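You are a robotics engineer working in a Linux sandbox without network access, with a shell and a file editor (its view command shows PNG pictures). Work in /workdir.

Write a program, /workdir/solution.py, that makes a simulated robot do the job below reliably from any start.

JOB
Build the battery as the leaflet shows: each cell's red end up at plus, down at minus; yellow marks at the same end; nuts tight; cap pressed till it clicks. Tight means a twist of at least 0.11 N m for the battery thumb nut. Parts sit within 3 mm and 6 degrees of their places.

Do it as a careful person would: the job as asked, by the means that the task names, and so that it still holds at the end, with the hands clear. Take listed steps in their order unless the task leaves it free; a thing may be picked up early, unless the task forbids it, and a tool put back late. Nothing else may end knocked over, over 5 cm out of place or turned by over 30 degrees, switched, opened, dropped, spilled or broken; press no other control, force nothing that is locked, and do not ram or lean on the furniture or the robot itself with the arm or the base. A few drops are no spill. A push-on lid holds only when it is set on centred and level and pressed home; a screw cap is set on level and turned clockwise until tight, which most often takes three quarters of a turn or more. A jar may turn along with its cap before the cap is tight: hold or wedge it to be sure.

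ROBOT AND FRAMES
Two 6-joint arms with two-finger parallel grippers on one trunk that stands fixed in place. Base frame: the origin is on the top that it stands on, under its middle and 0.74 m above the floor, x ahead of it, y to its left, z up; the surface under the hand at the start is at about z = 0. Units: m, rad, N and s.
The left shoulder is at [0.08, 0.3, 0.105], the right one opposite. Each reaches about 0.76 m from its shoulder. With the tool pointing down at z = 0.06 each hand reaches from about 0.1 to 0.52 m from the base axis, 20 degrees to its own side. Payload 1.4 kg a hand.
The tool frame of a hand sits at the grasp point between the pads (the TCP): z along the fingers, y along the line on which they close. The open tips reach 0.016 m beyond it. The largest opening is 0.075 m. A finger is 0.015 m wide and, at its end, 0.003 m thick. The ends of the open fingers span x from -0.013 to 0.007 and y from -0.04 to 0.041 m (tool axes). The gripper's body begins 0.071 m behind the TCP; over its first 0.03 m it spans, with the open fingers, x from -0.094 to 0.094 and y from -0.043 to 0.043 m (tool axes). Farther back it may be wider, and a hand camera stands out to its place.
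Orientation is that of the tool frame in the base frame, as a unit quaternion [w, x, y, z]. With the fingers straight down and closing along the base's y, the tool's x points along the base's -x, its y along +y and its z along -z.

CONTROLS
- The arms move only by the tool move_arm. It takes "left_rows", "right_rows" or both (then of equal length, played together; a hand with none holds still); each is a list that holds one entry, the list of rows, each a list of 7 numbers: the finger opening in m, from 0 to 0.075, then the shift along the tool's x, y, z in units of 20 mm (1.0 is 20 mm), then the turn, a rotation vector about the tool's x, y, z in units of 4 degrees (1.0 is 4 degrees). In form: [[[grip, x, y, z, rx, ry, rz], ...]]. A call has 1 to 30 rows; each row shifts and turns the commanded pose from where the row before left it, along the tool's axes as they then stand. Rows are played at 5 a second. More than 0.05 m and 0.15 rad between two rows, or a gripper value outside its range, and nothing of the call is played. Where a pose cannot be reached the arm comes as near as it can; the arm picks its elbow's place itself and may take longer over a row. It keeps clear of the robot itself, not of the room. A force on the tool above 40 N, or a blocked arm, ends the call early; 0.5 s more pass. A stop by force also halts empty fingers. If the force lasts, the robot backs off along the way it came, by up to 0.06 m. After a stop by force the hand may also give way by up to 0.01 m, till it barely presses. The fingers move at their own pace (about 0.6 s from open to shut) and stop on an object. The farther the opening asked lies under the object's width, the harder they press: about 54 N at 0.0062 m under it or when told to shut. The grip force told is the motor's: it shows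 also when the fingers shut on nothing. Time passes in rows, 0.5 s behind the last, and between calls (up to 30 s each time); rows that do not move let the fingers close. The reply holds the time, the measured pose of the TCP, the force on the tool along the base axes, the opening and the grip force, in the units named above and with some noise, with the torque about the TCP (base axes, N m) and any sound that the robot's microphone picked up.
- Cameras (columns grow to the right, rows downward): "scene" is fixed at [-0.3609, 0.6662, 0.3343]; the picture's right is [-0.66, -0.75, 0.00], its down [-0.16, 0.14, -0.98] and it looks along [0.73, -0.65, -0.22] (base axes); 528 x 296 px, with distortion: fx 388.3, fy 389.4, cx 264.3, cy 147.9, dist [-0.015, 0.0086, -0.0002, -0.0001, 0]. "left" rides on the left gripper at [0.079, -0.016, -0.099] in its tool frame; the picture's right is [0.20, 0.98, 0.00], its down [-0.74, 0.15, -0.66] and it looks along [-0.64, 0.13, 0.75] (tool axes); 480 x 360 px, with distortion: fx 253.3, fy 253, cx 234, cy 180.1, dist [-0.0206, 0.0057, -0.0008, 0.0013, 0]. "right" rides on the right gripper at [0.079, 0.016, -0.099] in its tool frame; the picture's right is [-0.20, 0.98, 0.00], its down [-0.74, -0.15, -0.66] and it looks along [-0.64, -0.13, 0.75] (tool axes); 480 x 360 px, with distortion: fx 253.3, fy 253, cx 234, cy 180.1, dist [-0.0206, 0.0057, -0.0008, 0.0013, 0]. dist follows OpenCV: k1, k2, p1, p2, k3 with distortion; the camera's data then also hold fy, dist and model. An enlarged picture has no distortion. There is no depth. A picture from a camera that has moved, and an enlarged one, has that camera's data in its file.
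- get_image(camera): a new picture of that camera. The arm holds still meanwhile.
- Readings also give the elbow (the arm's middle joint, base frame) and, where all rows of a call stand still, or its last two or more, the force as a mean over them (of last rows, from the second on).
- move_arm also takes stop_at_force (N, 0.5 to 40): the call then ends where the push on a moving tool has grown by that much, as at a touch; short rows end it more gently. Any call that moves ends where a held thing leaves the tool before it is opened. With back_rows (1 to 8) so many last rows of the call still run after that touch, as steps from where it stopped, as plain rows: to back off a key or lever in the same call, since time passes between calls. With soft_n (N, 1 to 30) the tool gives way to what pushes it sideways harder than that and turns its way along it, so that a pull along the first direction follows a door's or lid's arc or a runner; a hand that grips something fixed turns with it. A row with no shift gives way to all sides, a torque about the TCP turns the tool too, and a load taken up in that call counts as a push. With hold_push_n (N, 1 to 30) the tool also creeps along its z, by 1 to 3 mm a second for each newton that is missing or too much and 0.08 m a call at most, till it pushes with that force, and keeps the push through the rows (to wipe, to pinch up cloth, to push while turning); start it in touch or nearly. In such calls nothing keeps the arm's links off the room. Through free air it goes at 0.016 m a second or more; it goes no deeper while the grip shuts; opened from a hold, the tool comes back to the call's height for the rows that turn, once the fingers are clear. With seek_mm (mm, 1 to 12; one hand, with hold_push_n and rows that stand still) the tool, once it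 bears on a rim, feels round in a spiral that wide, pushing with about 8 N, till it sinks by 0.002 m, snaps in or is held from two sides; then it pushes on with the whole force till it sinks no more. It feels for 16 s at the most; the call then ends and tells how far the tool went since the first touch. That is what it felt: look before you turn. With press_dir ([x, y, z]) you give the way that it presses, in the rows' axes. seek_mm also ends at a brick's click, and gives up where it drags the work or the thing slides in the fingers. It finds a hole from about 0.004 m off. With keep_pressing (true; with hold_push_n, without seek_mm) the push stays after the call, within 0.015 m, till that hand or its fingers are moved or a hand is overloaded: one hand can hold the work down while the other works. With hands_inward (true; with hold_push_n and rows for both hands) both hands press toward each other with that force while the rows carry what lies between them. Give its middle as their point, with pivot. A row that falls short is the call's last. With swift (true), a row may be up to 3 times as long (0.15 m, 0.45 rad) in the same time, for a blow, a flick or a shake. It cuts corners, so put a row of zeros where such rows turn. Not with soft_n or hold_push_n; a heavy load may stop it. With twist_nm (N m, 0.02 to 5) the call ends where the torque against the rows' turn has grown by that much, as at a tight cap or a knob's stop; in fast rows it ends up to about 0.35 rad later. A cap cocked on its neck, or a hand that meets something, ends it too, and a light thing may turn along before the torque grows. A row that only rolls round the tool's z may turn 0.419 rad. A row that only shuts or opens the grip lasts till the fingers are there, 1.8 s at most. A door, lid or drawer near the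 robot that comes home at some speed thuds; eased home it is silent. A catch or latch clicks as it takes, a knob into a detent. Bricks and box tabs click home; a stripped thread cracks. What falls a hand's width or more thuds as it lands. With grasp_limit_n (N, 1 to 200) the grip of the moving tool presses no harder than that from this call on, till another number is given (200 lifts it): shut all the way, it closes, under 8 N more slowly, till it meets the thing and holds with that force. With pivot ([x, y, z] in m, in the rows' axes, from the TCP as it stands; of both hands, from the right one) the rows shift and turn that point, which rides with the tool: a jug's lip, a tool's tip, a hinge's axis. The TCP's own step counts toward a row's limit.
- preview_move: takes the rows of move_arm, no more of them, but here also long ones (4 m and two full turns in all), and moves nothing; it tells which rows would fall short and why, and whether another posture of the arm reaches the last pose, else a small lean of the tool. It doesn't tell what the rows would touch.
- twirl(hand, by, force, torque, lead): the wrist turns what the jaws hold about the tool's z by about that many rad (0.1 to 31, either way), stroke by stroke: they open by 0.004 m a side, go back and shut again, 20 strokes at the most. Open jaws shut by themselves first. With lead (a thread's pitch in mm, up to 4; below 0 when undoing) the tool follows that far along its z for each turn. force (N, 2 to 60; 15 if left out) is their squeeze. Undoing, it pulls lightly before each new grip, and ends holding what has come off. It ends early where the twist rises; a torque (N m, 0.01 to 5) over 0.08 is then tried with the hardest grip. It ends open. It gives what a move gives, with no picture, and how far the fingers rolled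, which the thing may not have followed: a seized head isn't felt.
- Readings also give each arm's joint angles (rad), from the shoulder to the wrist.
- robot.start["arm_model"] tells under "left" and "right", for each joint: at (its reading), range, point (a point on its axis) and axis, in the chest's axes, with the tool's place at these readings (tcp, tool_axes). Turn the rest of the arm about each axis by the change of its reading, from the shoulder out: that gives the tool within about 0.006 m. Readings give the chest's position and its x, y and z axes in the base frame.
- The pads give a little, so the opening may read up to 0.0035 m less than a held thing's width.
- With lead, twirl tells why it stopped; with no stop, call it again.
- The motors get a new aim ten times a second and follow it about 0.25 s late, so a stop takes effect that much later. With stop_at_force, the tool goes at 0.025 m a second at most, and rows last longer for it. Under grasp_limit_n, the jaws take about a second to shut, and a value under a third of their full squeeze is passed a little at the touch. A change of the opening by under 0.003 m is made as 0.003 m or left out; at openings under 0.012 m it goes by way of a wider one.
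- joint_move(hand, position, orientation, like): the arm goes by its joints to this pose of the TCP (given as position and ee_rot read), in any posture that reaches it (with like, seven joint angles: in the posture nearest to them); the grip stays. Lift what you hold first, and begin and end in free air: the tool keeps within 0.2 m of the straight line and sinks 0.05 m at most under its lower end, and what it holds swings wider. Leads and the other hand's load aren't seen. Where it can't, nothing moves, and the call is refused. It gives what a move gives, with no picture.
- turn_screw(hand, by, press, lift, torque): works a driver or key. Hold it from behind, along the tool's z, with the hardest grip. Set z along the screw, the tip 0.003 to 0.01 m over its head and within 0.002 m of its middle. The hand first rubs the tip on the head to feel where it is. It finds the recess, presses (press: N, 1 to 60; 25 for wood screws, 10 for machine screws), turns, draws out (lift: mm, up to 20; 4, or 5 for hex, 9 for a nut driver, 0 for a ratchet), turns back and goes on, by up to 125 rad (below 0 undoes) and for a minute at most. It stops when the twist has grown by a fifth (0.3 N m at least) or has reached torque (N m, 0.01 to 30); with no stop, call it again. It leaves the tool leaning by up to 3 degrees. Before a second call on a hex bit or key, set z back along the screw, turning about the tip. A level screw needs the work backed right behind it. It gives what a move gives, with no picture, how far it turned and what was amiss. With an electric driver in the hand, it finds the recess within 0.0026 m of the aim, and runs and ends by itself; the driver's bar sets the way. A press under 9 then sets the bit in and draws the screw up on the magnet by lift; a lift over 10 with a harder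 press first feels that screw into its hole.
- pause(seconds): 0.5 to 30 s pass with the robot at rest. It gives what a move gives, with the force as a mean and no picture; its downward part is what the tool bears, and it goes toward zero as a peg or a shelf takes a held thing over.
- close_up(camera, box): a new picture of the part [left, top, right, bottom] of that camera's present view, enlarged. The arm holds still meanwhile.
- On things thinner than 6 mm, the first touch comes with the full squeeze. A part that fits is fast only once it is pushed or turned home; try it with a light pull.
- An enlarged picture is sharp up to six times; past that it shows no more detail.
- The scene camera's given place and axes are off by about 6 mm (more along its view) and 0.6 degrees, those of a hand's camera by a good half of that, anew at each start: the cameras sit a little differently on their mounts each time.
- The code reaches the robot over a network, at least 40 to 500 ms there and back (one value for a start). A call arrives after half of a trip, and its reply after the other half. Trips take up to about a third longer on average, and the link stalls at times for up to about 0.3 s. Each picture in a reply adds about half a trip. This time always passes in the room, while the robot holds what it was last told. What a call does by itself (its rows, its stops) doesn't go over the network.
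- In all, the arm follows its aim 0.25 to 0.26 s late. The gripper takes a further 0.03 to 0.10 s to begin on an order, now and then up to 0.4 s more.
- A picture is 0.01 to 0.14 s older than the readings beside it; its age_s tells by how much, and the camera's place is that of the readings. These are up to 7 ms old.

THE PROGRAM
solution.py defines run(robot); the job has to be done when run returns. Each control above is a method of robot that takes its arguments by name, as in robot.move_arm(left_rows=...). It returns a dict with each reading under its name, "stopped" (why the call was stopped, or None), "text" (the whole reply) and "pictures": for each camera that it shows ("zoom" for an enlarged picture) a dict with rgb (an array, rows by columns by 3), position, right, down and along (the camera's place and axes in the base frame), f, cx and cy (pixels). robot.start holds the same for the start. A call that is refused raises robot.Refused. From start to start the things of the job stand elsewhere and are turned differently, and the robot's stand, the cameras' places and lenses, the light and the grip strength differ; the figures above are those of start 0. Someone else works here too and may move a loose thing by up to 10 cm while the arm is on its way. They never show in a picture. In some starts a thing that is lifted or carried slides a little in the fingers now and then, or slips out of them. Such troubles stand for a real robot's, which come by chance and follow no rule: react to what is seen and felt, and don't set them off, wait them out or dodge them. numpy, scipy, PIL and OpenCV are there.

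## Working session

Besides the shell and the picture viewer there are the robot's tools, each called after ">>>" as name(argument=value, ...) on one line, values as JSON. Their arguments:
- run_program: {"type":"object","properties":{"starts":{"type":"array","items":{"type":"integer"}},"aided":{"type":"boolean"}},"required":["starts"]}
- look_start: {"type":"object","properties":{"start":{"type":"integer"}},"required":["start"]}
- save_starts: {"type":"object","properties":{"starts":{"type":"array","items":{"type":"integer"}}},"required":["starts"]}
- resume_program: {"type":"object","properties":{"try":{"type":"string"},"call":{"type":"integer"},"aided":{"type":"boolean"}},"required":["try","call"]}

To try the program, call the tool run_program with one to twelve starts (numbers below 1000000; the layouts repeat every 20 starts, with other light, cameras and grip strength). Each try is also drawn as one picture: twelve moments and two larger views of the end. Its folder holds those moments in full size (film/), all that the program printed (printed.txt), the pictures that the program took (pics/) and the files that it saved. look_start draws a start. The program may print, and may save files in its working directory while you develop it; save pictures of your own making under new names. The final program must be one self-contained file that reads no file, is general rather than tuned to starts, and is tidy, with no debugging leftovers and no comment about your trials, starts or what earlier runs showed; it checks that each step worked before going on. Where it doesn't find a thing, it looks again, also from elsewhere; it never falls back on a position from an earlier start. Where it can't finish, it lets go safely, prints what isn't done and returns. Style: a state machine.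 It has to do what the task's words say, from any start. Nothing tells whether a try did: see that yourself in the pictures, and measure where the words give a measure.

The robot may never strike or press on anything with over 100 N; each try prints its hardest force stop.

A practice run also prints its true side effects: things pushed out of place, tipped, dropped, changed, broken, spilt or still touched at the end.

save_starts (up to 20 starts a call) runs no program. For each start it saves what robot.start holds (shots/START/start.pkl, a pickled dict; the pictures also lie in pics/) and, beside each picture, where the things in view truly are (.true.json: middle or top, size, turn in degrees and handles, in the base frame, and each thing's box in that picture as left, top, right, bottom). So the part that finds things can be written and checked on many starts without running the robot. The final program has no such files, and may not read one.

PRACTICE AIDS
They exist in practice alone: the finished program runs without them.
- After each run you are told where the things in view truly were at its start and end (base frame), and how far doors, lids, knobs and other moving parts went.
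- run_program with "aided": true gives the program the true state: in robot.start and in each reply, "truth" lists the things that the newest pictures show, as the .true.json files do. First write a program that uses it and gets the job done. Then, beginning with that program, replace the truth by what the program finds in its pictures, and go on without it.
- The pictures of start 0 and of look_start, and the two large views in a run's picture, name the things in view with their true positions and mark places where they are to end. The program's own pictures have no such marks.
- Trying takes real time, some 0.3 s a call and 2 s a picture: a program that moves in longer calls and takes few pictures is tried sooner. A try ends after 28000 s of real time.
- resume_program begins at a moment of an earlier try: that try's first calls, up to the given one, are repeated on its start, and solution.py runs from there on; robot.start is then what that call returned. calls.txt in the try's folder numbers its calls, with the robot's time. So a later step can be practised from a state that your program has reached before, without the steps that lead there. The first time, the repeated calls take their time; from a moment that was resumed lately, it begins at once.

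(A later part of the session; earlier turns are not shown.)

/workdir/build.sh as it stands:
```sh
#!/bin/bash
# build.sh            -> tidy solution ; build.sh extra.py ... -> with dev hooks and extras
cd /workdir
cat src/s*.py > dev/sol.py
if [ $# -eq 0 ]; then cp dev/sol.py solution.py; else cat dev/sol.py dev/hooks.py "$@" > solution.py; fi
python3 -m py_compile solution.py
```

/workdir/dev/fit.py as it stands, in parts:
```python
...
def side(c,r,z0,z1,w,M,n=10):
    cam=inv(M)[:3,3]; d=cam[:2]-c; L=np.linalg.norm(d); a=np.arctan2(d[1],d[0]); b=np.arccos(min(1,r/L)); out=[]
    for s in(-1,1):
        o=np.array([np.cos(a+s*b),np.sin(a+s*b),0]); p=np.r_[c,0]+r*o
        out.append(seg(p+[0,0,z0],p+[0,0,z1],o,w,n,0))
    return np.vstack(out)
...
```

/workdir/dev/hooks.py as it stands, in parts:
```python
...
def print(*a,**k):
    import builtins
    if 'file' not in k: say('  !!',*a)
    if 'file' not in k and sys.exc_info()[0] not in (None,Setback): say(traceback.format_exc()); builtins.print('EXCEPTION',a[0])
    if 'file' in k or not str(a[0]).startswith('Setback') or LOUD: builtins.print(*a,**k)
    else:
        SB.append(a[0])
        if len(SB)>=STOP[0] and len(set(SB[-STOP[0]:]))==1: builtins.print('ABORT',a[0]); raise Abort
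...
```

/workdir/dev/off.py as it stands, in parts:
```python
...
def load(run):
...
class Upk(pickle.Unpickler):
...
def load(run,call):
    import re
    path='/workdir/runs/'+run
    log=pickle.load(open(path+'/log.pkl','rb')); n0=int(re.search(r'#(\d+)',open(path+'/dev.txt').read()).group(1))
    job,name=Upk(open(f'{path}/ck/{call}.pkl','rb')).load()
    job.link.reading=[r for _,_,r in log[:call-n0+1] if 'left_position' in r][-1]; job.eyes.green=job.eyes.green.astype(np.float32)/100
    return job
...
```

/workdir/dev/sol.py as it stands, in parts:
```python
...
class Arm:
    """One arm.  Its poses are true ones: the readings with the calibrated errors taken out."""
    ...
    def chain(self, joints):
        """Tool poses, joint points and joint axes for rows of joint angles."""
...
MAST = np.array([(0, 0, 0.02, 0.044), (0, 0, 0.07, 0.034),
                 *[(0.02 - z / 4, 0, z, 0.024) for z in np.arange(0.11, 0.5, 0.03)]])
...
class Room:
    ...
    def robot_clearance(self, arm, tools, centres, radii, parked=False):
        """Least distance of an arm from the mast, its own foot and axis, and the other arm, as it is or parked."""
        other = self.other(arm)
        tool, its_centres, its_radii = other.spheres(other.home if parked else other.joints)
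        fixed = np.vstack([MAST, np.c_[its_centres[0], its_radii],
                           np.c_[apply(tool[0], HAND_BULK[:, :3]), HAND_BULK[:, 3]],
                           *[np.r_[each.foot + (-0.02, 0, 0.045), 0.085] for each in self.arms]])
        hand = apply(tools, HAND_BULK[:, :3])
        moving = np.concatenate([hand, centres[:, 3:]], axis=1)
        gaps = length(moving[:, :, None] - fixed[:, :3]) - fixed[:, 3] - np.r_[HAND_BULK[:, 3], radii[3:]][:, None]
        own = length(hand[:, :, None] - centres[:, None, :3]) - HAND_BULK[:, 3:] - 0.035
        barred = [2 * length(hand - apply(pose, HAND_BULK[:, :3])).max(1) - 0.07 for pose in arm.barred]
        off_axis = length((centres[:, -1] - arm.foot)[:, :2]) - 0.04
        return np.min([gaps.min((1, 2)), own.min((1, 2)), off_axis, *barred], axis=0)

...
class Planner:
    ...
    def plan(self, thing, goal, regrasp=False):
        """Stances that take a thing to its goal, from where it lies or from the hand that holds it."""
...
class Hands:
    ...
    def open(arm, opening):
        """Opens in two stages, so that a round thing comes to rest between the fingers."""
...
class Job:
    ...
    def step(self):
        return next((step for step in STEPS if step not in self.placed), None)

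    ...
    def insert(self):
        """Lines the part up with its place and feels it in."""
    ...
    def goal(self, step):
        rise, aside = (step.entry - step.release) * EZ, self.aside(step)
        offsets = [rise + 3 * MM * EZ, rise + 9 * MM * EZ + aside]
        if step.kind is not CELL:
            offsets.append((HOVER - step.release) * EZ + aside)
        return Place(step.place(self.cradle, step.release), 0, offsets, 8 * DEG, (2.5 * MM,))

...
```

```bash
cd /workdir && python3 - <<'EOF'
import pickle,glob
for s in range(20):
    try:
        d=pickle.load(open(f'shots/{s}/start.pkl','rb')); print(s,d['left_joint angles'][0],d['right_joint angles'][0],d['left_position'],d['right_position'])
    except Exception as e: print(s,e)
EOF
sed -n 20,58p src/s4_arm.py; for r in 067_start147 071_start168 073_start185 073_start187; do grep -B3 "kept from its goal" runs/$r/dev.txt | cut -c1-100; done
```

```text
0 0.007 0.007 [0.3976, 0.2962, 0.1094] [0.398, -0.2963, 0.1178]
1 0.007 0.007 [0.3974, 0.2963, 0.1027] [0.3978, -0.2966, 0.1178]
2 -1.075 0.007 [0.1912, 0.6284, 0.1172] [0.3986, -0.2966, 0.1268]
3 0.007 0.007 [0.3975, 0.2962, 0.1093] [0.3975, -0.2964, 0.1177]
4 0.007 0.007 [0.3979, 0.2972, 0.1266] [0.3978, -0.2964, 0.1181]
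5 0.007 0.005 [0.3972, 0.2968, 0.1103] [0.3975, -0.2974, 0.119]
6 -1.058 0.007 [0.1978, 0.626, 0.1093] [0.3974, -0.297, 0.1188]
7 0.007 0.007 [0.3982, 0.2965, 0.106] [0.3997, -0.2969, 0.1265]
8 0.007 0.007 [0.3976, 0.2965, 0.1225] [0.3988, -0.2969, 0.1264]
9 0.007 0.007 [0.3974, 0.2965, 0.1099] [0.3975, -0.2966, 0.1181]
10 0.005 0.007 [0.3963, 0.2969, 0.1103] [0.3969, -0.2969, 0.1185]
11 0.007 0.007 [0.3974, 0.2963, 0.115] [0.3953, -0.2967, 0.1231]
12 0.007 0.005 [0.3972, 0.297, 0.1098] [0.3971, -0.2968, 0.1186]
13 0.007 0.007 [0.3978, 0.2964, 0.107] [0.3973, -0.2966, 0.1176]
14 0.005 0.007 [0.3975, 0.2969, 0.1096] [0.3978, -0.2969, 0.1174]
15 0.007 0.007 [0.3968, 0.2968, 0.1155] [0.3974, -0.2965, 0.1237]
16 0.175 0.007 [0.3014, 0.2423, 0.1809] [0.3971, -0.2966, 0.118]
17 -1.086 0.007 [0.1872, 0.6292, 0.1114] [0.3952, -0.2968, 0.1207]
18 0.175 -1.086 [0.2989, 0.2428, 0.1783] [0.1888, -0.6281, 0.1167]
19 -1.086 0.007 [0.1884, 0.6291, 0.109] [0.3977, -0.2967, 0.1185]
    """One arm.  Its poses are true ones: the readings with the calibrated errors taken out."""

    def __init__(self, link, side):
        self.link, self.side = link, side
        start = link.reading
        model, chest = start['arm_model'][side], np.array(start['chest position'])
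        self.rest = np.array(model['at'])[JOINTS]
        self.limits = np.array(model['range'])[JOINTS]
        self.points = np.array(model['point'])[JOINTS] + chest
        self.axes = unit(np.array(model['axis'])[JOINTS])
        self.tool = frame_of_axes(*model['tool_axes'], np.array(model['tcp']) + chest)
        tool, self.upright_points, axes = (a[0] for a in self.chain([0, 0, 0, 0, math.pi / 2, 0]))
        self.signs = np.sign([axes[0, 2], axes[4, 0], axes[5, 2]])
        self.wrist = np.r_[self.upright_points[5, :2], self.upright_points[4, 2]] - tool[:3, 3]
        self.wrist_length = self.upright_points[4, 2] - self.upright_points[3, 2]
        self.foot = self.points[0] * (1, 1, 0)
        picture = start['pictures'][side]
        self.lens = picture['f'], np.array([picture['cx'], picture['cy']]), np.array(picture['rgb'].shape[1::-1])
        camera = frame_of_axes(picture['right'], picture['down'], picture['along'], picture['position'])
        self.mount = inverse(self.read_pose) @ camera
        self.errors = np.zeros(len(ERROR_SPREAD))
        self.tint = np.zeros(3, np.float32)
        self.grip = FULL_GAP
        self.trailing = self.joints
        self.home = np.r_[self.joints[0], RAISED]
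        self.held = self.hold = self.first_hold = self.width = None
        self.barred = []

    @property
    def read_pose(self):
        w, x, y, z = self.link.reading[self.side + '_ee_rot']
        return frame(self.link.reading[self.side + '_position'], Rotation.from_quat([x, y, z, w]).as_rotvec())

    @property
    def joints(self):
        return np.array(self.link.reading[self.side + '_joint angles'])[JOINTS]

    @property
    def gap(self):
take #707 t861 r462 
   plan link bar l1(13,-17) l0(31,12)
   #710 refit bar 0.93 n98 [-0.7, 1.6, 0.4] [0.7, 0.2, 0.1] 
  !! Setback: the left arm was kept from its goal.
--
take #712 t875 r472 
   plan link bar l1(13,-17) l0(31,12)
   #715 refit bar 0.70 n98 [-1.0, 0.3, 0.9] [-2.5, 1.7, 0.7] wide
  !! Setback: the left arm was kept from its goal.
   sink left 10.2 F -2.2
prise #573 t717 r414 
   #576 refit cell 0.73 n133 [5.6, 0.2, 1.2] [-3.2, 2.9, 0.7] wide
  !! Setback: the left arm was kept from its goal.
   sink left 0.4 F 1.1
take #203 t344 r185 
   plan cell r45(12,-4) r45(22,6) l0(22,6) l0(29,11)
  !! Setback: the right arm was kept from its goal.
take #745 t1068 r548 
   plan link bar l1(13,-17) l1(31,11)
   #748 refit bar 0.85 n97 [2.1, -0.1, 0.2] [-0.0, -0.1, 0.7] 
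  !! Setback: the left arm was kept from its goal.
--
take #750 t1081 r552 
   plan link bar l1(13,-17) l1(31,11)
   #753 refit bar 0.89 n97 [-4.4, -1.0, 0.3] [-0.3, 1.2, -0.0] wide
  !! Setback: the left arm was kept from its goal.
```

```bash
cd /workdir && cp -r src tmp/src_074 && cp dev/sol.py tmp/sol_074.py && cat > tmp/m1.py <<'EOF'
import sys; sys.path.insert(0,'/workdir/dev')
from off import *
import glob,os,re
Arm.joints=property(lambda s:s.trailing); Arm.gap=property(lambda s:0.03)
Arm.read_pose=property(lambda s:s.chain(s.trailing)[0][0])
for run in sys.argv[1:]:
    calls=[int(m) for m in re.findall(r'^take #(\d+)',open(f'/workdir/runs/{run}/dev.txt').read(),re.M)]
    seen=set(); out=[]
    for c in calls:
        try: j,n=Upk(open(f'/workdir/runs/{run}/ck/{c}.pkl','rb')).load()
        except Exception: continue
        if n!='take' or j.step in seen: continue
        seen.add(j.step); j.eyes.green=j.eyes.green.astype(np.float32)/100
        if j.step.name in('cell 3','cell 5'): continue
        way=j.planner.plan(j.part,j.goal(j.step))
        out.append(j.step.name[:2]+j.step.name[-1]+':'+(''.join(s.arm.side[0] for s in way) if way else 'NONE'))
    print(run,' '.join(out),flush=True)
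EOF
R="074_start202 074_start206 073_start187 074_start218"
mkdir -p tmp/old && (time python3 tmp/m1.py $R) > tmp/m_old.txt 2>&1 &
sleep 4; cd /workdir && python3 - <<'EOF'
p='src/s5_room.py'; s=open(p).read()
old="fixed = np.vstack([MAST, np.c_[its_centres[0], its_radii],"
new="fixed = np.vstack([MAST, np.c_[its_centres[0], its_radii + 0.015],"
assert s.count(old)==1; open(p,'w').write(s.replace(old,new))
EOF
./build.sh && (time timeout 200 python3 tmp/m1.py $R) > tmp/m_new.txt 2>&1; wait; cat tmp/m_old.txt tmp/m_new.txt
```

```text
074_start202 ce1:ll ce2:llrrll ce4:ll ce6:ll tor:rrll li1:ll li2:rrll tek:ll cor:llll th1:rrll th2:rrll
074_start206 ce1:ll ce2:llllll ce4:ll ce6:ll tor:ll li1:ll li2:rrll tek:ll cor:ll th1:rrll th2:rrll
073_start187 ce1:ll ce2:llrrll ce4:ll ce6:ll tor:llll li1:rrll li2:ll tek:rrll cor:llll th1:rrll th2:rrll dup:rrll
074_start218 ce1:rr ce2:rrrrrr ce4:rr ce6:rr tor:rr li1:rr li2:rr tek:rrrr cor:rr th1:rr

real	1m29.360s
user	1m27.272s
sys	0m0.181s
074_start202 ce1:ll ce2:llrrll ce4:ll ce6:ll tor:rrll li1:ll li2:rrll tek:ll cor:llll th1:rrll th2:rrll
074_start206 ce1:ll ce2:llllll ce4:ll ce6:ll tor:ll li1:ll li2:rrll tek:ll cor:ll th1:rrll th2:rrll
073_start187 ce1:ll ce2:llrrll ce4:ll ce6:ll tor:llll li1:rrll li2:ll tek:rrll cor:llll th1:rrll th2:rrll dup:rrll
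074_start218 ce1:rr ce2:rrrrrr ce4:rr ce6:rr tor:rr li1:rr li2:rr tek:rrrr cor:rr th1:rr

real	1m30.272s
user	1m27.443s
sys	0m0.144s
```

>>> run_program(starts=[222,238,223,231,234])

```text
start 222: the program ran to its end; ended at 2284 s after 1678 calls; force stops 0; side effects: none; picture: runs/075_start222/film.png
truly, at the start (base frame, m): cell cradle middle [0.284, 0.196, 0.048], turned 99.0 degrees; round cell middle [0.233, 0.413, 0.039], turned -27.0 degrees; round cell middle [0.332, 0.453, 0.039], turned -90.0 degrees; round cell middle [0.207, 0.36, 0.035], turned 134.0 degrees; round cell middle [0.332, 0.395, 0.039], turned -90.0 degrees; round cell middle [0.272, 0.338, 0.039], turned -90.0 degrees; round cell middle [0.332, 0.338, 0.039], turned -90.0 degrees; link bar middle [0.131, -0.076, 0.005], turned 81.0 degrees; link bar middle [0.279, -0.181, 0.009], turned 2.0 degrees; top holder middle [0.264, -0.036, 0.011], turned -84.0 degrees; terminal block middle [0.324, -0.128, 0.015], turned -84.0 degrees; battery cover middle [0.353, -0.026, 0.009], turned -84.0 degrees; battery thumb nut middle [0.382, -0.122, 0.01], turned -84.0 degrees; battery thumb nut middle [0.387, -0.169, 0.01], turned -84.0 degrees; dust cap middle [0.268, -0.129, 0.011], turned -13.0 degrees; battery kit tray middle [0.301, -0.082, 0.005], turned -84.0 degrees
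truly, at the end (base frame, m): cell cradle middle [0.293, 0.21, 0.048], turned 70.0 degrees; round cell middle [0.291, 0.237, 0.039], turned -121.0 degrees; round cell middle [0.314, 0.229, 0.039], turned 11.0 degrees; round cell middle [0.273, 0.19, 0.039], turned 58.0 degrees; round cell middle [0.296, 0.182, 0.039], turned 116.0 degrees; round cell middle [0.282, 0.214, 0.039], turned -135.0 degrees; top holder middle [0.294, 0.21, 0.074], turned 70.0 degrees; battery cover middle [0.294, 0.21, 0.086], turned 70.0 degrees; battery thumb nut middle [0.311, 0.258, 0.096], turned -160.0 degrees; battery thumb nut middle [0.276, 0.161, 0.096], turned -108.0 degrees; dust cap middle [0.301, 0.231, 0.098], turned -110.0 degrees; cell tray middle [0.294, 0.395, 0.01], turned -90.0 degrees; battery kit tray middle [0.301, -0.082, 0.005], turned -84.0 degrees
Setback: the left arm was stopped in row 5 (left hand): the held thing left the tool; the commanded pose is now the measured one.
Setback: the cell has slipped out of the fingers.
Setback: the left arm was stopped in row 5 (left hand): the held thing left the tool; the commanded pose is now the measured one.
Setback: the cell has slipped out of the fingers.
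Setback: the fingers missed the cover.
The battery is built.

start 238: the program ran to its end; ended at 2406 s after 1615 calls; force stops 0; side effects: none; picture: runs/075_start238/film.png
truly, at the start (base frame, m): cell cradle middle [0.32, -0.192, 0.048], turned 20.0 degrees; round cell middle [0.075, -0.065, 0.035], turned 117.0 degrees; round cell middle [0.162, 0.024, 0.039], turned -45.0 degrees; round cell middle [0.136, -0.055, 0.039], turned -116.0 degrees; round cell middle [0.203, -0.016, 0.039], turned -45.0 degrees; round cell middle [0.201, -0.099, 0.039], turned -45.0 degrees; round cell middle [0.245, -0.087, 0.039], turned 150.0 degrees; link bar middle [0.392, -0.575, 0.005], turned -94.0 degrees; link bar middle [0.398, -0.298, 0.005], turned -139.0 degrees; top holder middle [0.461, -0.359, 0.011], turned -45.0 degrees; terminal block middle [0.621, -0.417, 0.015], turned 48.0 degrees; battery cover middle [0.525, -0.296, 0.009], turned -45.0 degrees; battery thumb nut middle [0.564, -0.407, 0.01], turned -155.0 degrees; battery thumb nut middle [0.641, -0.386, 0.01], turned -45.0 degrees; dust cap middle [0.438, -0.418, 0.011], turned -156.0 degrees; cell tray middle [0.176, -0.043, 0.01], turned -45.0 degrees
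truly, at the end (base frame, m): cell cradle middle [0.319, -0.205, 0.048], turned -17.0 degrees; round cell middle [0.34, -0.223, 0.039], turned 17.0 degrees; round cell middle [0.347, -0.2, 0.039], turned -6.0 degrees; round cell middle [0.292, -0.209, 0.039], turned -168.0 degrees; round cell middle [0.316, -0.216, 0.039], turned -170.0 degrees; top holder middle [0.32, -0.204, 0.074], turned -17.0 degrees; battery cover middle [0.32, -0.204, 0.086], turned -17.0 degrees; battery thumb nut middle [0.369, -0.22, 0.096], turned 94.0 degrees; battery thumb nut middle [0.27, -0.189, 0.096], turned 73.0 degrees; dust cap middle [0.341, -0.21, 0.098], turned 163.0 degrees; cell tray middle [0.176, -0.043, 0.01], turned -45.0 degrees; battery kit tray middle [0.519, -0.372, 0.005], turned -45.0 degrees
Setback: the right arm was stopped in row 3 (right hand): the held thing left the tool; the commanded pose is now the measured one.
Setback: the link bar has slipped out of the fingers.
Setback: the link bar is not where it seemed to be.
Setback: the thumb nut is no longer where it was.
The battery is built.

start 223: the program ran to its end; ended at 2248 s after 1677 calls; force stops 0; side effects: none; picture: runs/075_start223/film.png
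truly, at the start (base frame, m): cell cradle middle [0.303, 0.11, 0.048], turned -113.0 degrees; round cell middle [0.272, 0.403, 0.039], turned -90.0 degrees; round cell middle [0.332, 0.403, 0.039], turned -90.0 degrees; round cell middle [0.246, 0.343, 0.039], turned -111.0 degrees; round cell middle [0.298, 0.335, 0.039], turned 65.0 degrees; round cell middle [0.272, 0.288, 0.039], turned -90.0 degrees; round cell middle [0.332, 0.288, 0.039], turned -90.0 degrees; link bar middle [0.142, -0.207, 0.005], turned -82.0 degrees; link bar middle [0.287, -0.227, 0.009], turned -128.0 degrees; top holder middle [0.263, -0.07, 0.011], turned -91.0 degrees; terminal block middle [0.362, -0.193, 0.015], turned -123.0 degrees; battery cover middle [0.353, -0.072, 0.009], turned -91.0 degrees; battery thumb nut middle [0.413, -0.171, 0.006], turned -76.0 degrees; battery thumb nut middle [0.206, -0.088, 0.01], turned 120.0 degrees; dust cap middle [0.342, -0.237, 0.011], turned 118.0 degrees; cell tray middle [0.294, 0.345, 0.01], turned -90.0 degrees
truly, at the end (base frame, m): cell cradle middle [0.3, 0.124, 0.048], turned -152.0 degrees; round cell middle [0.272, 0.123, 0.039], turned -90.0 degrees; round cell middle [0.284, 0.101, 0.039], turned -31.0 degrees; round cell middle [0.316, 0.147, 0.039], turned -122.0 degrees; round cell middle [0.327, 0.125, 0.039], turned -143.0 degrees; round cell middle [0.294, 0.135, 0.039], turned -35.0 degrees; round cell middle [0.306, 0.113, 0.039], turned -119.0 degrees; top holder middle [0.3, 0.124, 0.074], turned -152.0 degrees; battery cover middle [0.3, 0.124, 0.086], turned -152.0 degrees; battery thumb nut middle [0.346, 0.148, 0.097], turned -26.0 degrees; battery thumb nut middle [0.254, 0.1, 0.096], turned 153.0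 degrees; dust cap middle [0.281, 0.114, 0.098], turned 28.0 degrees; cell tray middle [0.294, 0.345, 0.01], turned -90.0 degrees; battery kit tray middle [0.294, -0.121, 0.005], turned -91.0 degrees; battery leaflet middle [0.574, 0.101, 0.133], turned -88.0 degrees
Setback: the link bar is no longer where it was.
The battery is built.

start 231: the program ran to its end; ended at 2360 s after 1674 calls; force stops 0; side effects: none; picture: runs/075_start231/film.png
truly, at the start (base frame, m): cell cradle middle [0.271, 0.119, 0.048], turned 78.0 degrees; round cell middle [0.266, 0.418, 0.039], turned -87.0 degrees; round cell middle [0.326, 0.421, 0.039], turned -87.0 degrees; round cell middle [0.247, 0.325, 0.039], turned 51.0 degrees; round cell middle [0.329, 0.364, 0.039], turned -87.0 degrees; round cell middle [0.242, 0.283, 0.039], turned 31.0 degrees; round cell middle [0.353, 0.284, 0.039], turned -170.0 degrees; link bar middle [0.22, -0.316, 0.005], turned 123.0 degrees; top holder middle [0.272, -0.08, 0.011], turned -90.0 degrees; battery cover middle [0.362, -0.08, 0.009], turned -90.0 degrees; battery thumb nut middle [0.371, -0.167, 0.01], turned 1.0 degrees; battery thumb nut middle [0.38, -0.226, 0.01], turned -90.0 degrees; dust cap middle [0.426, -0.235, 0.007], turned -5.0 degrees; cell tray middle [0.291, 0.362, 0.01], turned -87.0 degrees; battery kit tray middle [0.304, -0.13, 0.005], turned -90.0 degrees; battery leaflet middle [0.565, 0.124, 0.133], turned -93.0 degrees
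truly, at the end (base frame, m): cell cradle middle [0.269, 0.122, 0.048], turned 64.0 degrees; round cell middle [0.269, 0.15, 0.039], turned 82.0 degrees; round cell middle [0.291, 0.138, 0.039], turned 150.0 degrees; round cell middle [0.246, 0.105, 0.039], turned 144.0 degrees; round cell middle [0.269, 0.094, 0.039], turned -112.0 degrees; round cell middle [0.258, 0.127, 0.039], turned 53.0 degrees; round cell middle [0.28, 0.116, 0.039], turned 75.0 degrees; top holder middle [0.269, 0.122, 0.074], turned 64.0 degrees; battery cover middle [0.269, 0.122, 0.086], turned 64.0 degrees; battery thumb nut middle [0.292, 0.169, 0.096], turned 59.0 degrees; battery thumb nut middle [0.246, 0.075, 0.096], turned 107.0 degrees; dust cap middle [0.279, 0.142, 0.098], turned -117.0 degrees; cell tray middle [0.29, 0.362, 0.01], turned -87.0 degrees; battery kit tray middle [0.304, -0.13, 0.005], turned -90.0 degrees; battery leaflet middle [0.565, 0.124, 0.133], turned -93.0 degrees
Setback: the left arm was kept from its goal.
The battery is built.

start 234: the program ran to its end; ended at 2338 s after 1830 calls; force stops 0; side effects: none; picture: runs/075_start234/film.png
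truly, at the start (base frame, m): cell cradle middle [0.248, 0.118, 0.048], turned -175.0 degrees; round cell middle [0.222, 0.353, 0.039], turned -90.0 degrees; round cell middle [0.269, 0.376, 0.039], turned -123.0 degrees; round cell middle [0.246, 0.286, 0.039], turned -2.0 degrees; round cell middle [0.282, 0.295, 0.039], turned -90.0 degrees; round cell middle [0.33, 0.251, 0.035], turned -81.0 degrees; link bar middle [0.226, -0.265, 0.009], turned 88.0 degrees; top holder middle [0.217, -0.12, 0.011], turned -94.0 degrees; terminal block middle [0.259, -0.221, 0.015], turned -94.0 degrees; battery cover middle [0.306, -0.127, 0.009], turned -94.0 degrees; battery thumb nut middle [0.364, -0.202, 0.006], turned 163.0 degrees; battery thumb nut middle [0.314, -0.274, 0.01], turned -94.0 degrees; dust cap middle [0.256, -0.269, 0.011], turned -94.0 degrees; cell tray middle [0.244, 0.295, 0.01], turned -90.0 degrees; battery kit tray middle [0.245, -0.172, 0.005], turned -94.0 degrees; battery leaflet middle [0.515, 0.03, 0.133], turned -96.0 degrees
truly, at the end (base frame, m): round cell middle [0.25, 0.129, 0.039], turned 13.0 degrees; top holder middle [0.247, 0.117, 0.074], turned 168.0 degrees; battery cover middle [0.248, 0.117, 0.086], turned 168.0 degrees; battery thumb nut middle [0.298, 0.106, 0.096], turned -148.0 degrees; battery thumb nut middle [0.197, 0.127, 0.096], turned -153.0 degrees; dust cap middle [0.225, 0.121, 0.098], turned -11.0 degrees; cell tray middle [0.244, 0.295, 0.01], turned -90.0 degrees; battery kit tray middle [0.245, -0.172, 0.005], turned -94.0 degrees; battery leaflet middle [0.515, 0.03, 0.133], turned -96.0 degrees
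Setback: the left arm was stopped in row 11 (left hand): the held thing left the tool; the commanded pose is now the measured one.
Setback: the cell has slipped out of the fingers.
Setback: the terminal block is no longer where it was.
Setback: the left arm cannot reach far enough.
Setback: no way was found to bring the thumb nut to its place.
Setback: the dust cap did not go in.
The battery is built.
```

```bash
cd /workdir; cmp solution.py dev/sol.py && echo tidy; ls runs | tail -5
```

```text
tidy
075_start222
075_start223
075_start231
075_start234
075_start238
```

```bash
cd /workdir && ls runs/075_start222 runs/075_start222/film; grep -n -i "twist\|torque" runs/075_start222/calls.txt | tail -5 | cut -c1-200; tail -3 runs/075_start222/calls.txt | cut -c1-200; cat dev/nuts.py | head -30; grep -n "^CREEP\|^BED\|^RUN\|^START" src/s7_hands.py; sed -n '/    def turn(/,/^    def [a-s]/p' src/s7_hands.py | head -60
cat > tmp/ends.py <<'EOF'
import sys,glob,cv2,numpy as np
rows=[]
for r in sys.argv[1:]:
    p=sorted(glob.glob(f'/workdir/runs/{r}/pics/*zoom.png'),key=lambda f:int(f.split('/')[-1].split('_')[0]))
    f=sorted(glob.glob(f'/workdir/runs/{r}/film/*.png'))
    ims=[cv2.resize(cv2.imread(x),(400,300)) for x in (p[-2],f[-1])]
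    cv2.putText(ims[0],r,(5,20),0,.7,(0,0,255),2); rows.append(np.vstack(ims))
cv2.imwrite('/workdir/tmp/a.png',np.hstack(rows))
EOF
python3 tmp/ends.py 075_start222 075_start238 075_start223 075_start231 075_start234
```

```text
runs/075_start222:
calls.txt
film
film.png
pics
printed.txt
solution.py

runs/075_start222/film:
00_0s.png
01_58s.png
02_118s.png
03_213s.png
04_349s.png
05_536s.png
06_790s.png
07_980s.png
08_1213s.png
09_1571s.png
10_1933s.png
11_2284s.png
1676 2279.8 s close_up
1677 2280.2 s close_up
1678 2283.6 s move_arm
import sys; sys.path.insert(0,'/workdir/dev')
from off import *
import os,re
for run in sys.argv[1:]:
    txt=open(f'/workdir/runs/{run}/dev.txt').read()
    m=re.findall(r'finish #(\d+)',txt)
    if not m: continue
    job=load(run,int(m[0])); log=pickle.load(open(f'/workdir/runs/{run}/log.pkl','rb'))
    out=[]; lo=None
    for st,c,body in re.findall(r'(tighten) #(\d+)((?:.*\n)+?)choose_part',txt):
        a=re.search(r'creep (\S+) (STOP)?',body)
        hi=int(re.findall(r'#(\d+)',body)[-1]); T=[r[s+'_torque'][2] for n,k,r in log[int(c):hi+3] for s in ('left','right') if s+'_rows' in k and 'twist_nm' in k and k['twist_nm']<1]
        if a: out.append('%s%s(%.2f)'%(a.group(1),'S' if a.group(2) else '',max(T or [0])))
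    print(run[4:],[round(v,1) for v in job.turned.values()],*out)
16:START = Stroke(4.2, twist=0.18)
17:RUN = Stroke(4.2, leg=5, push=20, twist=0.15)
18:BED = Stroke(2.2, 0.05, leg=7, push=30, twist=0.33, rise=-2 * MM)
19:CREEP = Stroke(1.4, 0.014, leg=12, push=25, twist=0.3, rise=3 * MM)
    def turn(self, arm, axis, stroke, build, most=np.inf):
        """Turns the hand clockwise round an upright axis, as far as it can go in a stroke.

        Gives the angle turned, and whether it met the twist or the build turned along.
        """
        start, stood = arm.pose, build[0].pose
        angle = min(stroke.angle, most)
        angles = np.linspace(0, angle, 1 + math.ceil(abs(angle) / stroke.pace))
        joints, room, _ = arm.solve(turned_about(axis, angles) @ start)
        free = (room > JOINT_MARGIN) & (self.room.arm_clearance(arm, joints, build)[0] > 0.004).all(1)
        count = np.argmin(np.r_[free[1:], False])
        if not count and stroke is not WIND_BACK:
            raise Setback(f'the {arm.side} arm has no room to turn')
        commands = arm.pushing(joints, stroke.push)
        if stroke is BED:
            self.slide_down(arm, joints[0], stroke.push)
        else:
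            arm.shift_push(joints[0], 0, stroke.push)
        done, stopped, resisted = 0, None, False
        while done < count and not resisted:
            first, done = done, min(done + stroke.leg, count)
            stopped = arm.play(arm.rows_through(commands[first:done + 1]), twist_nm=stroke.twist)
            resisted = bool(stopped) or arm.twist > stroke.twist + IDLE_TWIST
            if stroke in (BED, CREEP) or stroke is RUN and resisted:
                seen = self.eyes.follow_build(arm, build, axis, angles[done - first])
                resisted |= not seen or heading(inverse(build[0].pose) @ stood) > TURNED_ALONG
        if not stopped:
            arm.shift_push(joints[done], stroke.push, 0)
        arm.ease()
        if stopped and 'torque grew' not in stopped:
            raise Setback(f'the {arm.side} arm was {stopped}')
        half = angles[done] / 2
        return half - heading(spin(half) @ arm.pose @ inverse(start)), resisted
```

View /workdir/tmp/a.png

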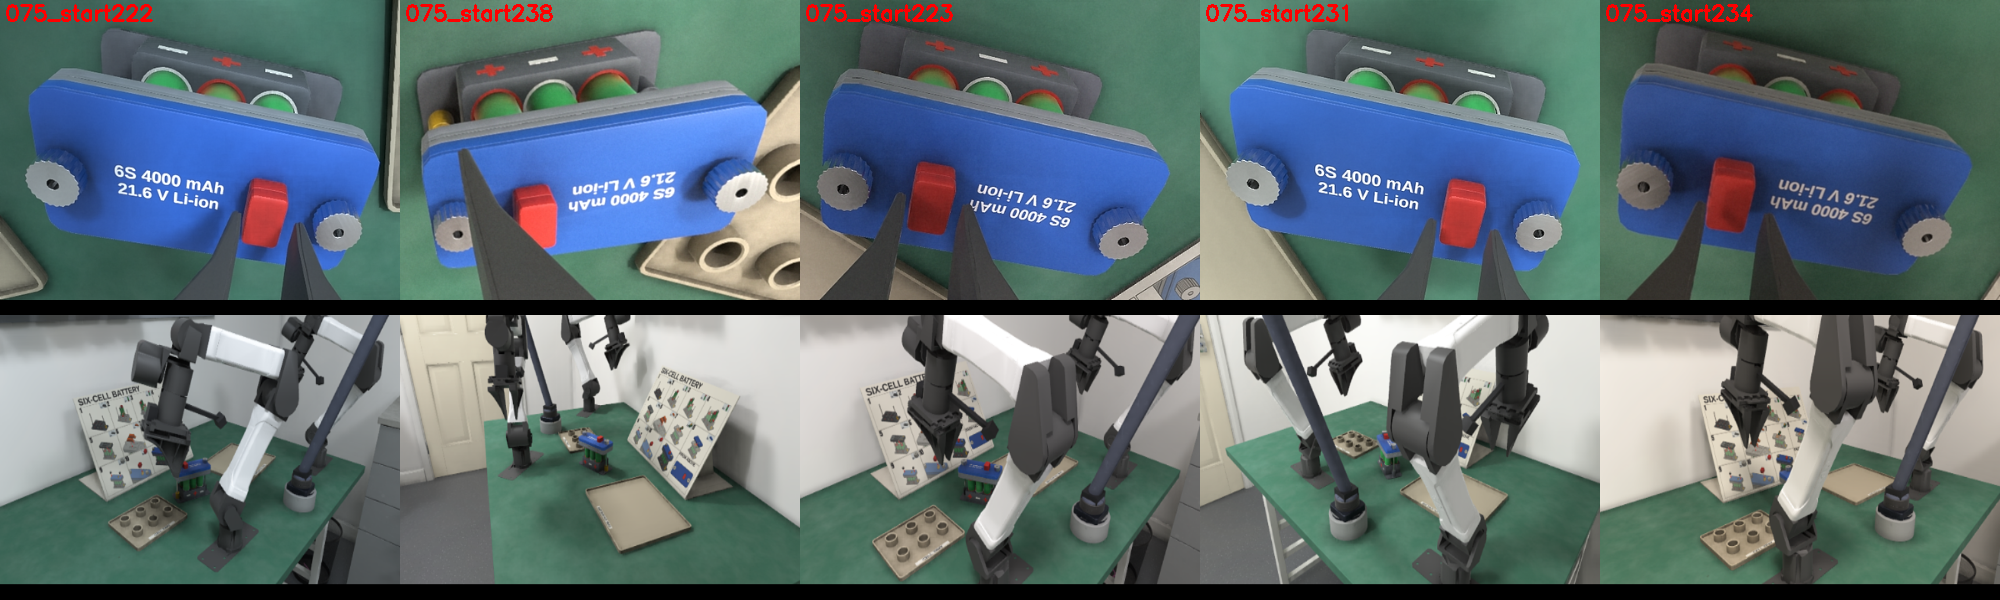

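>>> run_program(starts=[228,236,227,226,239])

```text
start 228: the program ran to its end; ended at 2525 s after 1672 calls; force stops 0; side effects: none; picture: runs/076_start228/film.png
truly, at the start (base frame, m): cell cradle middle [0.247, 0.135, 0.048], turned 155.0 degrees; round cell middle [0.222, 0.345, 0.039], turned -90.0 degrees; round cell middle [0.282, 0.345, 0.039], turned -90.0 degrees; round cell middle [0.192, 0.305, 0.039], turned 133.0 degrees; round cell middle [0.282, 0.287, 0.039], turned -90.0 degrees; link bar middle [0.102, -0.166, 0.005], turned 141.0 degrees; link bar middle [0.218, -0.198, 0.009], turned -90.0 degrees; top holder middle [0.222, -0.08, 0.011], turned -90.0 degrees; terminal block middle [0.272, -0.178, 0.015], turned -90.0 degrees; battery cover middle [0.312, -0.08, 0.009], turned -90.0 degrees; battery thumb nut middle [0.35, -0.175, 0.01], turned 71.0 degrees; battery thumb nut middle [0.303, -0.213, 0.01], turned 99.0 degrees; dust cap middle [0.163, -0.103, 0.011], turned 98.0 degrees; cell tray middle [0.244, 0.345, 0.01], turned -90.0 degrees; battery leaflet middle [0.535, 0.137, 0.133], turned -90.0 degrees; battery kit tray middle [0.254, -0.13, 0.005], turned -90.0 degrees
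truly, at the end (base frame, m): cell cradle middle [0.246, 0.135, 0.048], turned 135.0 degrees; top holder middle [0.246, 0.135, 0.074], turned 134.0 degrees; battery cover middle [0.246, 0.135, 0.086], turned 134.0 degrees; battery thumb nut middle [0.209, 0.172, 0.096], turned 2.0 degrees; battery thumb nut middle [0.282, 0.098, 0.096], turned 35.0 degrees; dust cap middle [0.23, 0.151, 0.098], turned 134.0 degrees; cell tray middle [0.245, 0.348, 0.01], turned -89.0 degrees; battery kit tray middle [0.254, -0.13, 0.005], turned -90.0 degrees; battery leaflet middle [0.535, 0.137, 0.133], turned -90.0 degrees
Setback: the left arm cannot reach far enough.
Setback: the thumb nut is no longer where it was.
The battery is built.

start 236: the program ran to its end; ended at 3162 s after 1892 calls; force stops 0; side effects: none; picture: runs/076_start236/film.png
truly, at the start (base frame, m): cell cradle middle [0.332, -0.186, 0.048], turned 170.0 degrees; round cell middle [0.12, -0.018, 0.039], turned -45.0 degrees; round cell middle [0.161, -0.059, 0.039], turned -45.0 degrees; round cell middle [0.201, -0.099, 0.039], turned -45.0 degrees; round cell middle [0.244, -0.057, 0.039], turned -45.0 degrees; link bar middle [0.396, -0.606, 0.005], turned 90.0 degrees; link bar middle [0.445, -0.424, 0.009], turned -13.0 degrees; top holder middle [0.461, -0.359, 0.011], turned -45.0 degrees; terminal block middle [0.609, -0.378, 0.015], turned 52.0 degrees; battery cover middle [0.525, -0.296, 0.009], turned -45.0 degrees; battery thumb nut middle [0.668, -0.349, 0.006], turned 92.0 degrees; battery thumb nut middle [0.637, -0.288, 0.006], turned 170.0 degrees; dust cap middle [0.44, -0.256, 0.007], turned -45.0 degrees; battery kit tray middle [0.519, -0.372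, 0.005], turned -45.0 degrees; battery leaflet middle [0.53, -0.034, 0.133], turned -38.0 degrees; cell tray middle [0.176, -0.043, 0.01], turned -45.0 degrees
truly, at the end (base frame, m): cell cradle middle [0.334, -0.182, 0.048], turned 166.0 degrees; round cell middle [0.313, -0.164, 0.039], turned -118.0 degrees; round cell middle [0.307, -0.188, 0.039], turned 171.0 degrees; round cell middle [0.355, -0.2, 0.039], turned -31.0 degrees; round cell middle [0.331, -0.194, 0.039], turned -79.0 degrees; top holder middle [0.334, -0.182, 0.074], turned 167.0 degrees; battery cover middle [0.334, -0.182, 0.086], turned 167.0 degrees; battery thumb nut middle [0.384, -0.194, 0.096], turned -164.0 degrees; battery thumb nut middle [0.283, -0.17, 0.096], turned 132.0 degrees; dust cap middle [0.312, -0.177, 0.098], turned -13.0 degrees; cell tray middle [0.176, -0.044, 0.01], turned -45.0 degrees; battery kit tray middle [0.519, -0.372, 0.005], turned -45.0 degrees; battery leaflet middle [0.53, -0.034, 0.133], turned -38.0 degrees
Setback: the right arm was stopped in row 6 (right hand): the held thing left the tool; the commanded pose is now the measured one.
Setback: the top holder has slipped out of the fingers.
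Setback: the link bar 1 did not go in.
Setback: the link bar 1 did not go in.
Setback: the link bar 1 did not go in.
Setback: the dust cap did not go in.
The battery is built.

start 227: the program ran to its end; ended at 2927 s after 1962 calls; force stops 0; side effects: none; picture: runs/076_start227/film.png
truly, at the start (base frame, m): cell cradle middle [0.294, 0.104, 0.048], turned 150.0 degrees; round cell middle [0.3, 0.407, 0.039], turned -92.0 degrees; round cell middle [0.36, 0.405, 0.039], turned -92.0 degrees; round cell middle [0.298, 0.349, 0.039], turned -92.0 degrees; round cell middle [0.358, 0.348, 0.039], turned -92.0 degrees; round cell middle [0.316, 0.275, 0.039], turned 166.0 degrees; round cell middle [0.356, 0.29, 0.039], turned -92.0 degrees; link bar middle [0.121, -0.171, 0.005], turned -90.0 degrees; link bar middle [0.264, -0.204, 0.009], turned -84.0 degrees; top holder middle [0.256, -0.086, 0.011], turned -84.0 degrees; terminal block middle [0.316, -0.178, 0.015], turned -84.0 degrees; battery cover middle [0.345, -0.077, 0.009], turned -84.0 degrees; battery thumb nut middle [0.37, -0.265, 0.006], turned 72.0 degrees; battery thumb nut middle [0.339, -0.225, 0.01], turned -150.0 degrees; dust cap middle [0.42, -0.203, 0.007], turned -166.0 degrees; cell tray middle [0.32, 0.349, 0.01], turned -92.0 degrees
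truly, at the end (base frame, m): cell cradle middle [0.284, 0.113, 0.048], turned 117.0 degrees; round cell middle [0.261, 0.13, 0.039], turned -58.0 degrees; round cell middle [0.284, 0.141, 0.039], turned -46.0 degrees; round cell middle [0.283, 0.085, 0.039], turned -31.0 degrees; round cell middle [0.306, 0.096, 0.039], turned -31.0 degrees; round cell middle [0.273, 0.108, 0.039], turned 141.0 degrees; round cell middle [0.295, 0.119, 0.039], turned 154.0 degrees; top holder middle [0.283, 0.113, 0.074], turned 116.0 degrees; battery cover middle [0.283, 0.113, 0.086], turned 116.0 degrees; battery thumb nut middle [0.307, 0.067, 0.096], turned -4.0 degrees; battery thumb nut middle [0.261, 0.16, 0.096], turned 120.0 degrees; dust cap middle [0.274, 0.133, 0.098], turned -63.0 degrees; cell tray middle [0.32, 0.349, 0.01], turned -92.0 degrees; battery kit tray middle [0.293, -0.133, 0.005], turned -84.0 degrees; battery leaflet middle [0.554, 0.191, 0.133], turned -88.0 degrees
Setback: the left arm was stopped in row 19 (left hand): the held thing left the tool; the commanded pose is now the measured one.
Setback: the cell has slipped out of the fingers.
Setback: the cell 6 did not go in.
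Setback: the left arm was kept from its goal.
Setback: the left arm was kept from its goal.
Setback: the left arm was kept from its goal.
The battery is built.

start 226: the program ran to its end; ended at 2099 s after 1544 calls; force stops 0; side effects: none; picture: runs/076_start226/film.png
truly, at the start (base frame, m): cell cradle middle [0.262, 0.163, 0.048], turned 28.0 degrees; round cell middle [0.247, 0.463, 0.039], turned 172.0 degrees; round cell middle [0.339, 0.477, 0.04], turned -79.0 degrees; round cell middle [0.272, 0.395, 0.039], turned -90.0 degrees; round cell middle [0.332, 0.395, 0.039], turned -90.0 degrees; round cell middle [0.272, 0.338, 0.039], turned -90.0 degrees; round cell middle [0.332, 0.338, 0.039], turned -90.0 degrees; link bar middle [0.138, -0.088, 0.005], turned -4.0 degrees; link bar middle [0.278, -0.165, 0.009], turned 140.0 degrees; top holder middle [0.272, -0.03, 0.011], turned -90.0 degrees; terminal block middle [0.208, 0.017, 0.015], turned 174.0 degrees; battery cover middle [0.362, -0.03, 0.009], turned -90.0 degrees; battery thumb nut middle [0.399, -0.118, 0.01], turned -127.0 degrees; battery thumb nut middle [0.401, -0.177, 0.01], turned -52.0 degrees; dust cap middle [0.339, -0.156, 0.011], turned -102.0 degrees; cell tray middle [0.294, 0.395, 0.01], turned -90.0 degrees
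truly, at the end (base frame, m): cell cradle middle [0.258, 0.159, 0.048], turned 0.0 degrees; round cell middle [0.283, 0.171, 0.039], turned 64.0 degrees; round cell middle [0.283, 0.146, 0.039], turned 122.0 degrees; round cell middle [0.233, 0.146, 0.039], turned -132.0 degrees; top holder middle [0.259, 0.159, 0.074], turned 0.0 degrees; battery cover middle [0.259, 0.159, 0.086], turned 0.0 degrees; battery thumb nut middle [0.31, 0.159, 0.096], turned -118.0 degrees; battery thumb nut middle [0.206, 0.158, 0.096], turned -61.0 degrees; dust cap middle [0.281, 0.159, 0.098], turned 1.0 degrees; cell tray middle [0.293, 0.396, 0.01], turned -89.0 degrees; battery kit tray middle [0.304, -0.08, 0.005], turned -90.0 degrees
Setback: the cell is no longer where it was.
Setback: the top holder lies otherwise than was thought.
Setback: the link bar lies otherwise than was thought.
The battery is built.

start 239: the program ran to its end; ended at 2455 s after 1553 calls; force stops 0; side effects: none; picture: runs/076_start239/film.png
truly, at the start (base frame, m): cell cradle middle [0.342, 0.233, 0.048], turned 46.0 degrees; round cell middle [0.272, 0.503, 0.039], turned -90.0 degrees; round cell middle [0.332, 0.503, 0.039], turned -90.0 degrees; round cell middle [0.253, 0.468, 0.039], turned 88.0 degrees; round cell middle [0.332, 0.445, 0.039], turned -90.0 degrees; round cell middle [0.272, 0.388, 0.039], turned -90.0 degrees; round cell middle [0.332, 0.388, 0.039], turned -90.0 degrees; link bar middle [0.081, -0.102, 0.005], turned 21.0 degrees; link bar middle [0.268, -0.098, 0.009], turned -90.0 degrees; top holder middle [0.251, 0.033, 0.011], turned 94.0 degrees; terminal block middle [0.424, -0.168, 0.011], turned -13.0 degrees; battery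 cover middle [0.362, 0.02, 0.009], turned -90.0 degrees; battery thumb nut middle [0.274, -0.147, 0.01], turned 172.0 degrees; battery thumb nut middle [0.381, -0.144, 0.01], turned -78.0 degrees; dust cap middle [0.377, -0.101, 0.011], turned -74.0 degrees; cell tray middle [0.294, 0.445, 0.01], turned -90.0 degrees
truly, at the end (base frame, m): cell cradle middle [0.34, 0.232, 0.048], turned 26.0 degrees; round cell middle [0.367, 0.232, 0.039], turned 140.0 degrees; round cell middle [0.322, 0.21, 0.039], turned 68.0 degrees; round cell middle [0.311, 0.233, 0.039], turned 7.0 degrees; round cell middle [0.334, 0.243, 0.039], turned -138.0 degrees; top holder middle [0.339, 0.232, 0.074], turned 26.0 degrees; battery cover middle [0.339, 0.232, 0.086], turned 26.0 degrees; battery thumb nut middle [0.293, 0.209, 0.096], turned 64.0 degrees; battery thumb nut middle [0.386, 0.255, 0.096], turned 77.0 degrees; dust cap middle [0.359, 0.242, 0.098], turned 26.0 degrees; cell tray middle [0.294, 0.445, 0.01], turned -90.0 degrees; battery kit tray middle [0.304, -0.03, 0.005], turned -90.0 degrees
Setback: the cell is no longer where it was.
The battery is built.
```

```bash
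cd /workdir; cmp solution.py dev/sol.py && echo tidy; python3 tmp/ends.py 076_start228 076_start236 076_start227 076_start226 076_start239
```

```text
tidy
```

View /workdir/tmp/a.png

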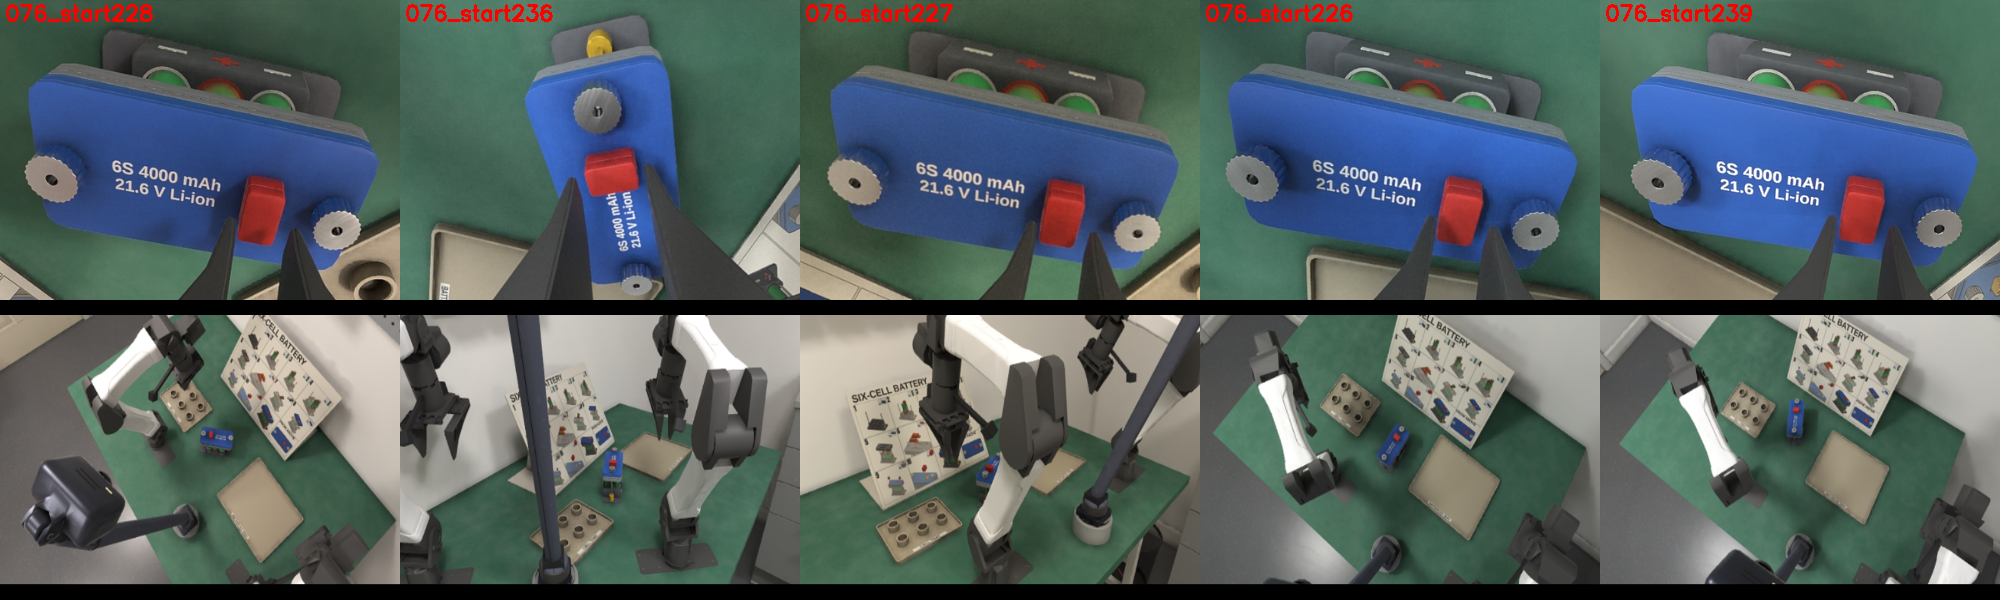

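```bash
cd /workdir && for r in runs/075_* runs/076_*; do cmp -s $r/solution.py solution.py && echo -n "same "; echo $r $(grep -c 'slipped out' $r/printed.txt) slips, $(grep -c 'did not go in' $r/printed.txt) misses; done; sed -n 1,40p solution.py; grep -n '#' solution.py | grep -v '# ----' | head -30; grep -n -i 'start [0-9]\|trial\|debug\|truth\|layout\|TODO' solution.py; awk 'length>120' solution.py | wc -l; python3 -m pyflakes solution.py 2>&1 | head; python3 dev/nuts.py 074_start216 074_start210
```

```text
same runs/075_start222 2 slips, 0 misses
same runs/075_start223 0 slips, 0 misses
same runs/075_start231 0 slips, 0 misses
same runs/075_start234 1 slips, 1 misses
same runs/075_start238 1 slips, 0 misses
same runs/076_start226 0 slips, 0 misses
same runs/076_start227 1 slips, 1 misses
same runs/076_start228 0 slips, 0 misses
same runs/076_start236 1 slips, 4 misses
same runs/076_start239 0 slips, 0 misses
"""Builds the six-cell battery as its leaflet shows.

The hand cameras find the parts by fitting their shapes to the pictures, and the arms are
calibrated on the cradle.  A state machine then takes the leaflet's steps one by one: find the
part, take it (passing it between the hands where reach or its way up demands), set it in,
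check the result.  Lengths are in metres, except in the tables of shapes, which use mm.
"""
import copy
import math
from collections import Counter

import cv2
import numpy as np
from scipy.sparse.csgraph import dijkstra
from scipy.spatial import ConvexHull
from scipy.spatial.transform import Rotation

MM = 1e-3
DEG = math.pi / 180
EX, EY, EZ = np.eye(3)
RANDOM = np.random.default_rng(0)


class Setback(Exception):
    """A step did not go as planned; the state machine looks again and retries."""


# ---------------------------------------------------------------------------------------------
# Poses, as 4 x 4 matrices

def frame(place=(0, 0, 0), turn=(0, 0, 0)):
    """Pose from a place and a rotation vector, or many poses from arrays of them."""
    place, turn = np.broadcast_arrays(np.asarray(place, float), np.asarray(turn, float))
    pose = np.zeros(place.shape[:-1] + (4, 4))
    matrices = Rotation.from_rotvec(turn.reshape(-1, 3).copy()).as_matrix()
    pose[..., :3, :3] = matrices.reshape(place.shape + (3,))
    pose[..., :3, 3] = place
    pose[..., 3, 3] = 1
    return pose

29:# Poses, as 4 x 4 matrices
117:# Shapes of the things and of the hand
400:# A finger by height: the tool's z, its back and front edge in x, and its thickness.
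432:# The room that the robot keeps free round its hand when it nears itself, as spheres.
438:# Pictures: colours, what hides what, and fitting shapes to edges
792:# The arms: kinematics, calibration and plain moves
802:# What the calibration estimates for each arm, and how far each value is expected from zero.
1149:# The room: what stands where, and how to move without touching it
1307:# Looking for things
1738:# Planning how to hold a thing, and where to set it down for a new hold
2034:# Taking things, setting them down and turning them
2247:# The job
0
python3.13: No module named pyflakes
start216 [np.float64(44.7), np.float64(41.1)] 0.55S(0.30) 0.1S(0.00) 1.38(0.19) 1.38(0.22) -0.0S(0.10) 0.23S(0.07) 0.59S(0.24)
start210 [np.float64(44.7), np.float64(46.6)] 1.38(0.26) 1.15S(0.23) 0.91(0.20) 0.38S(0.09) 1.38(0.29) 1.0S(0.25) 0.07S(0.03) 1.39(0.32) 0.87S(0.24) 0.05S(0.10)
```

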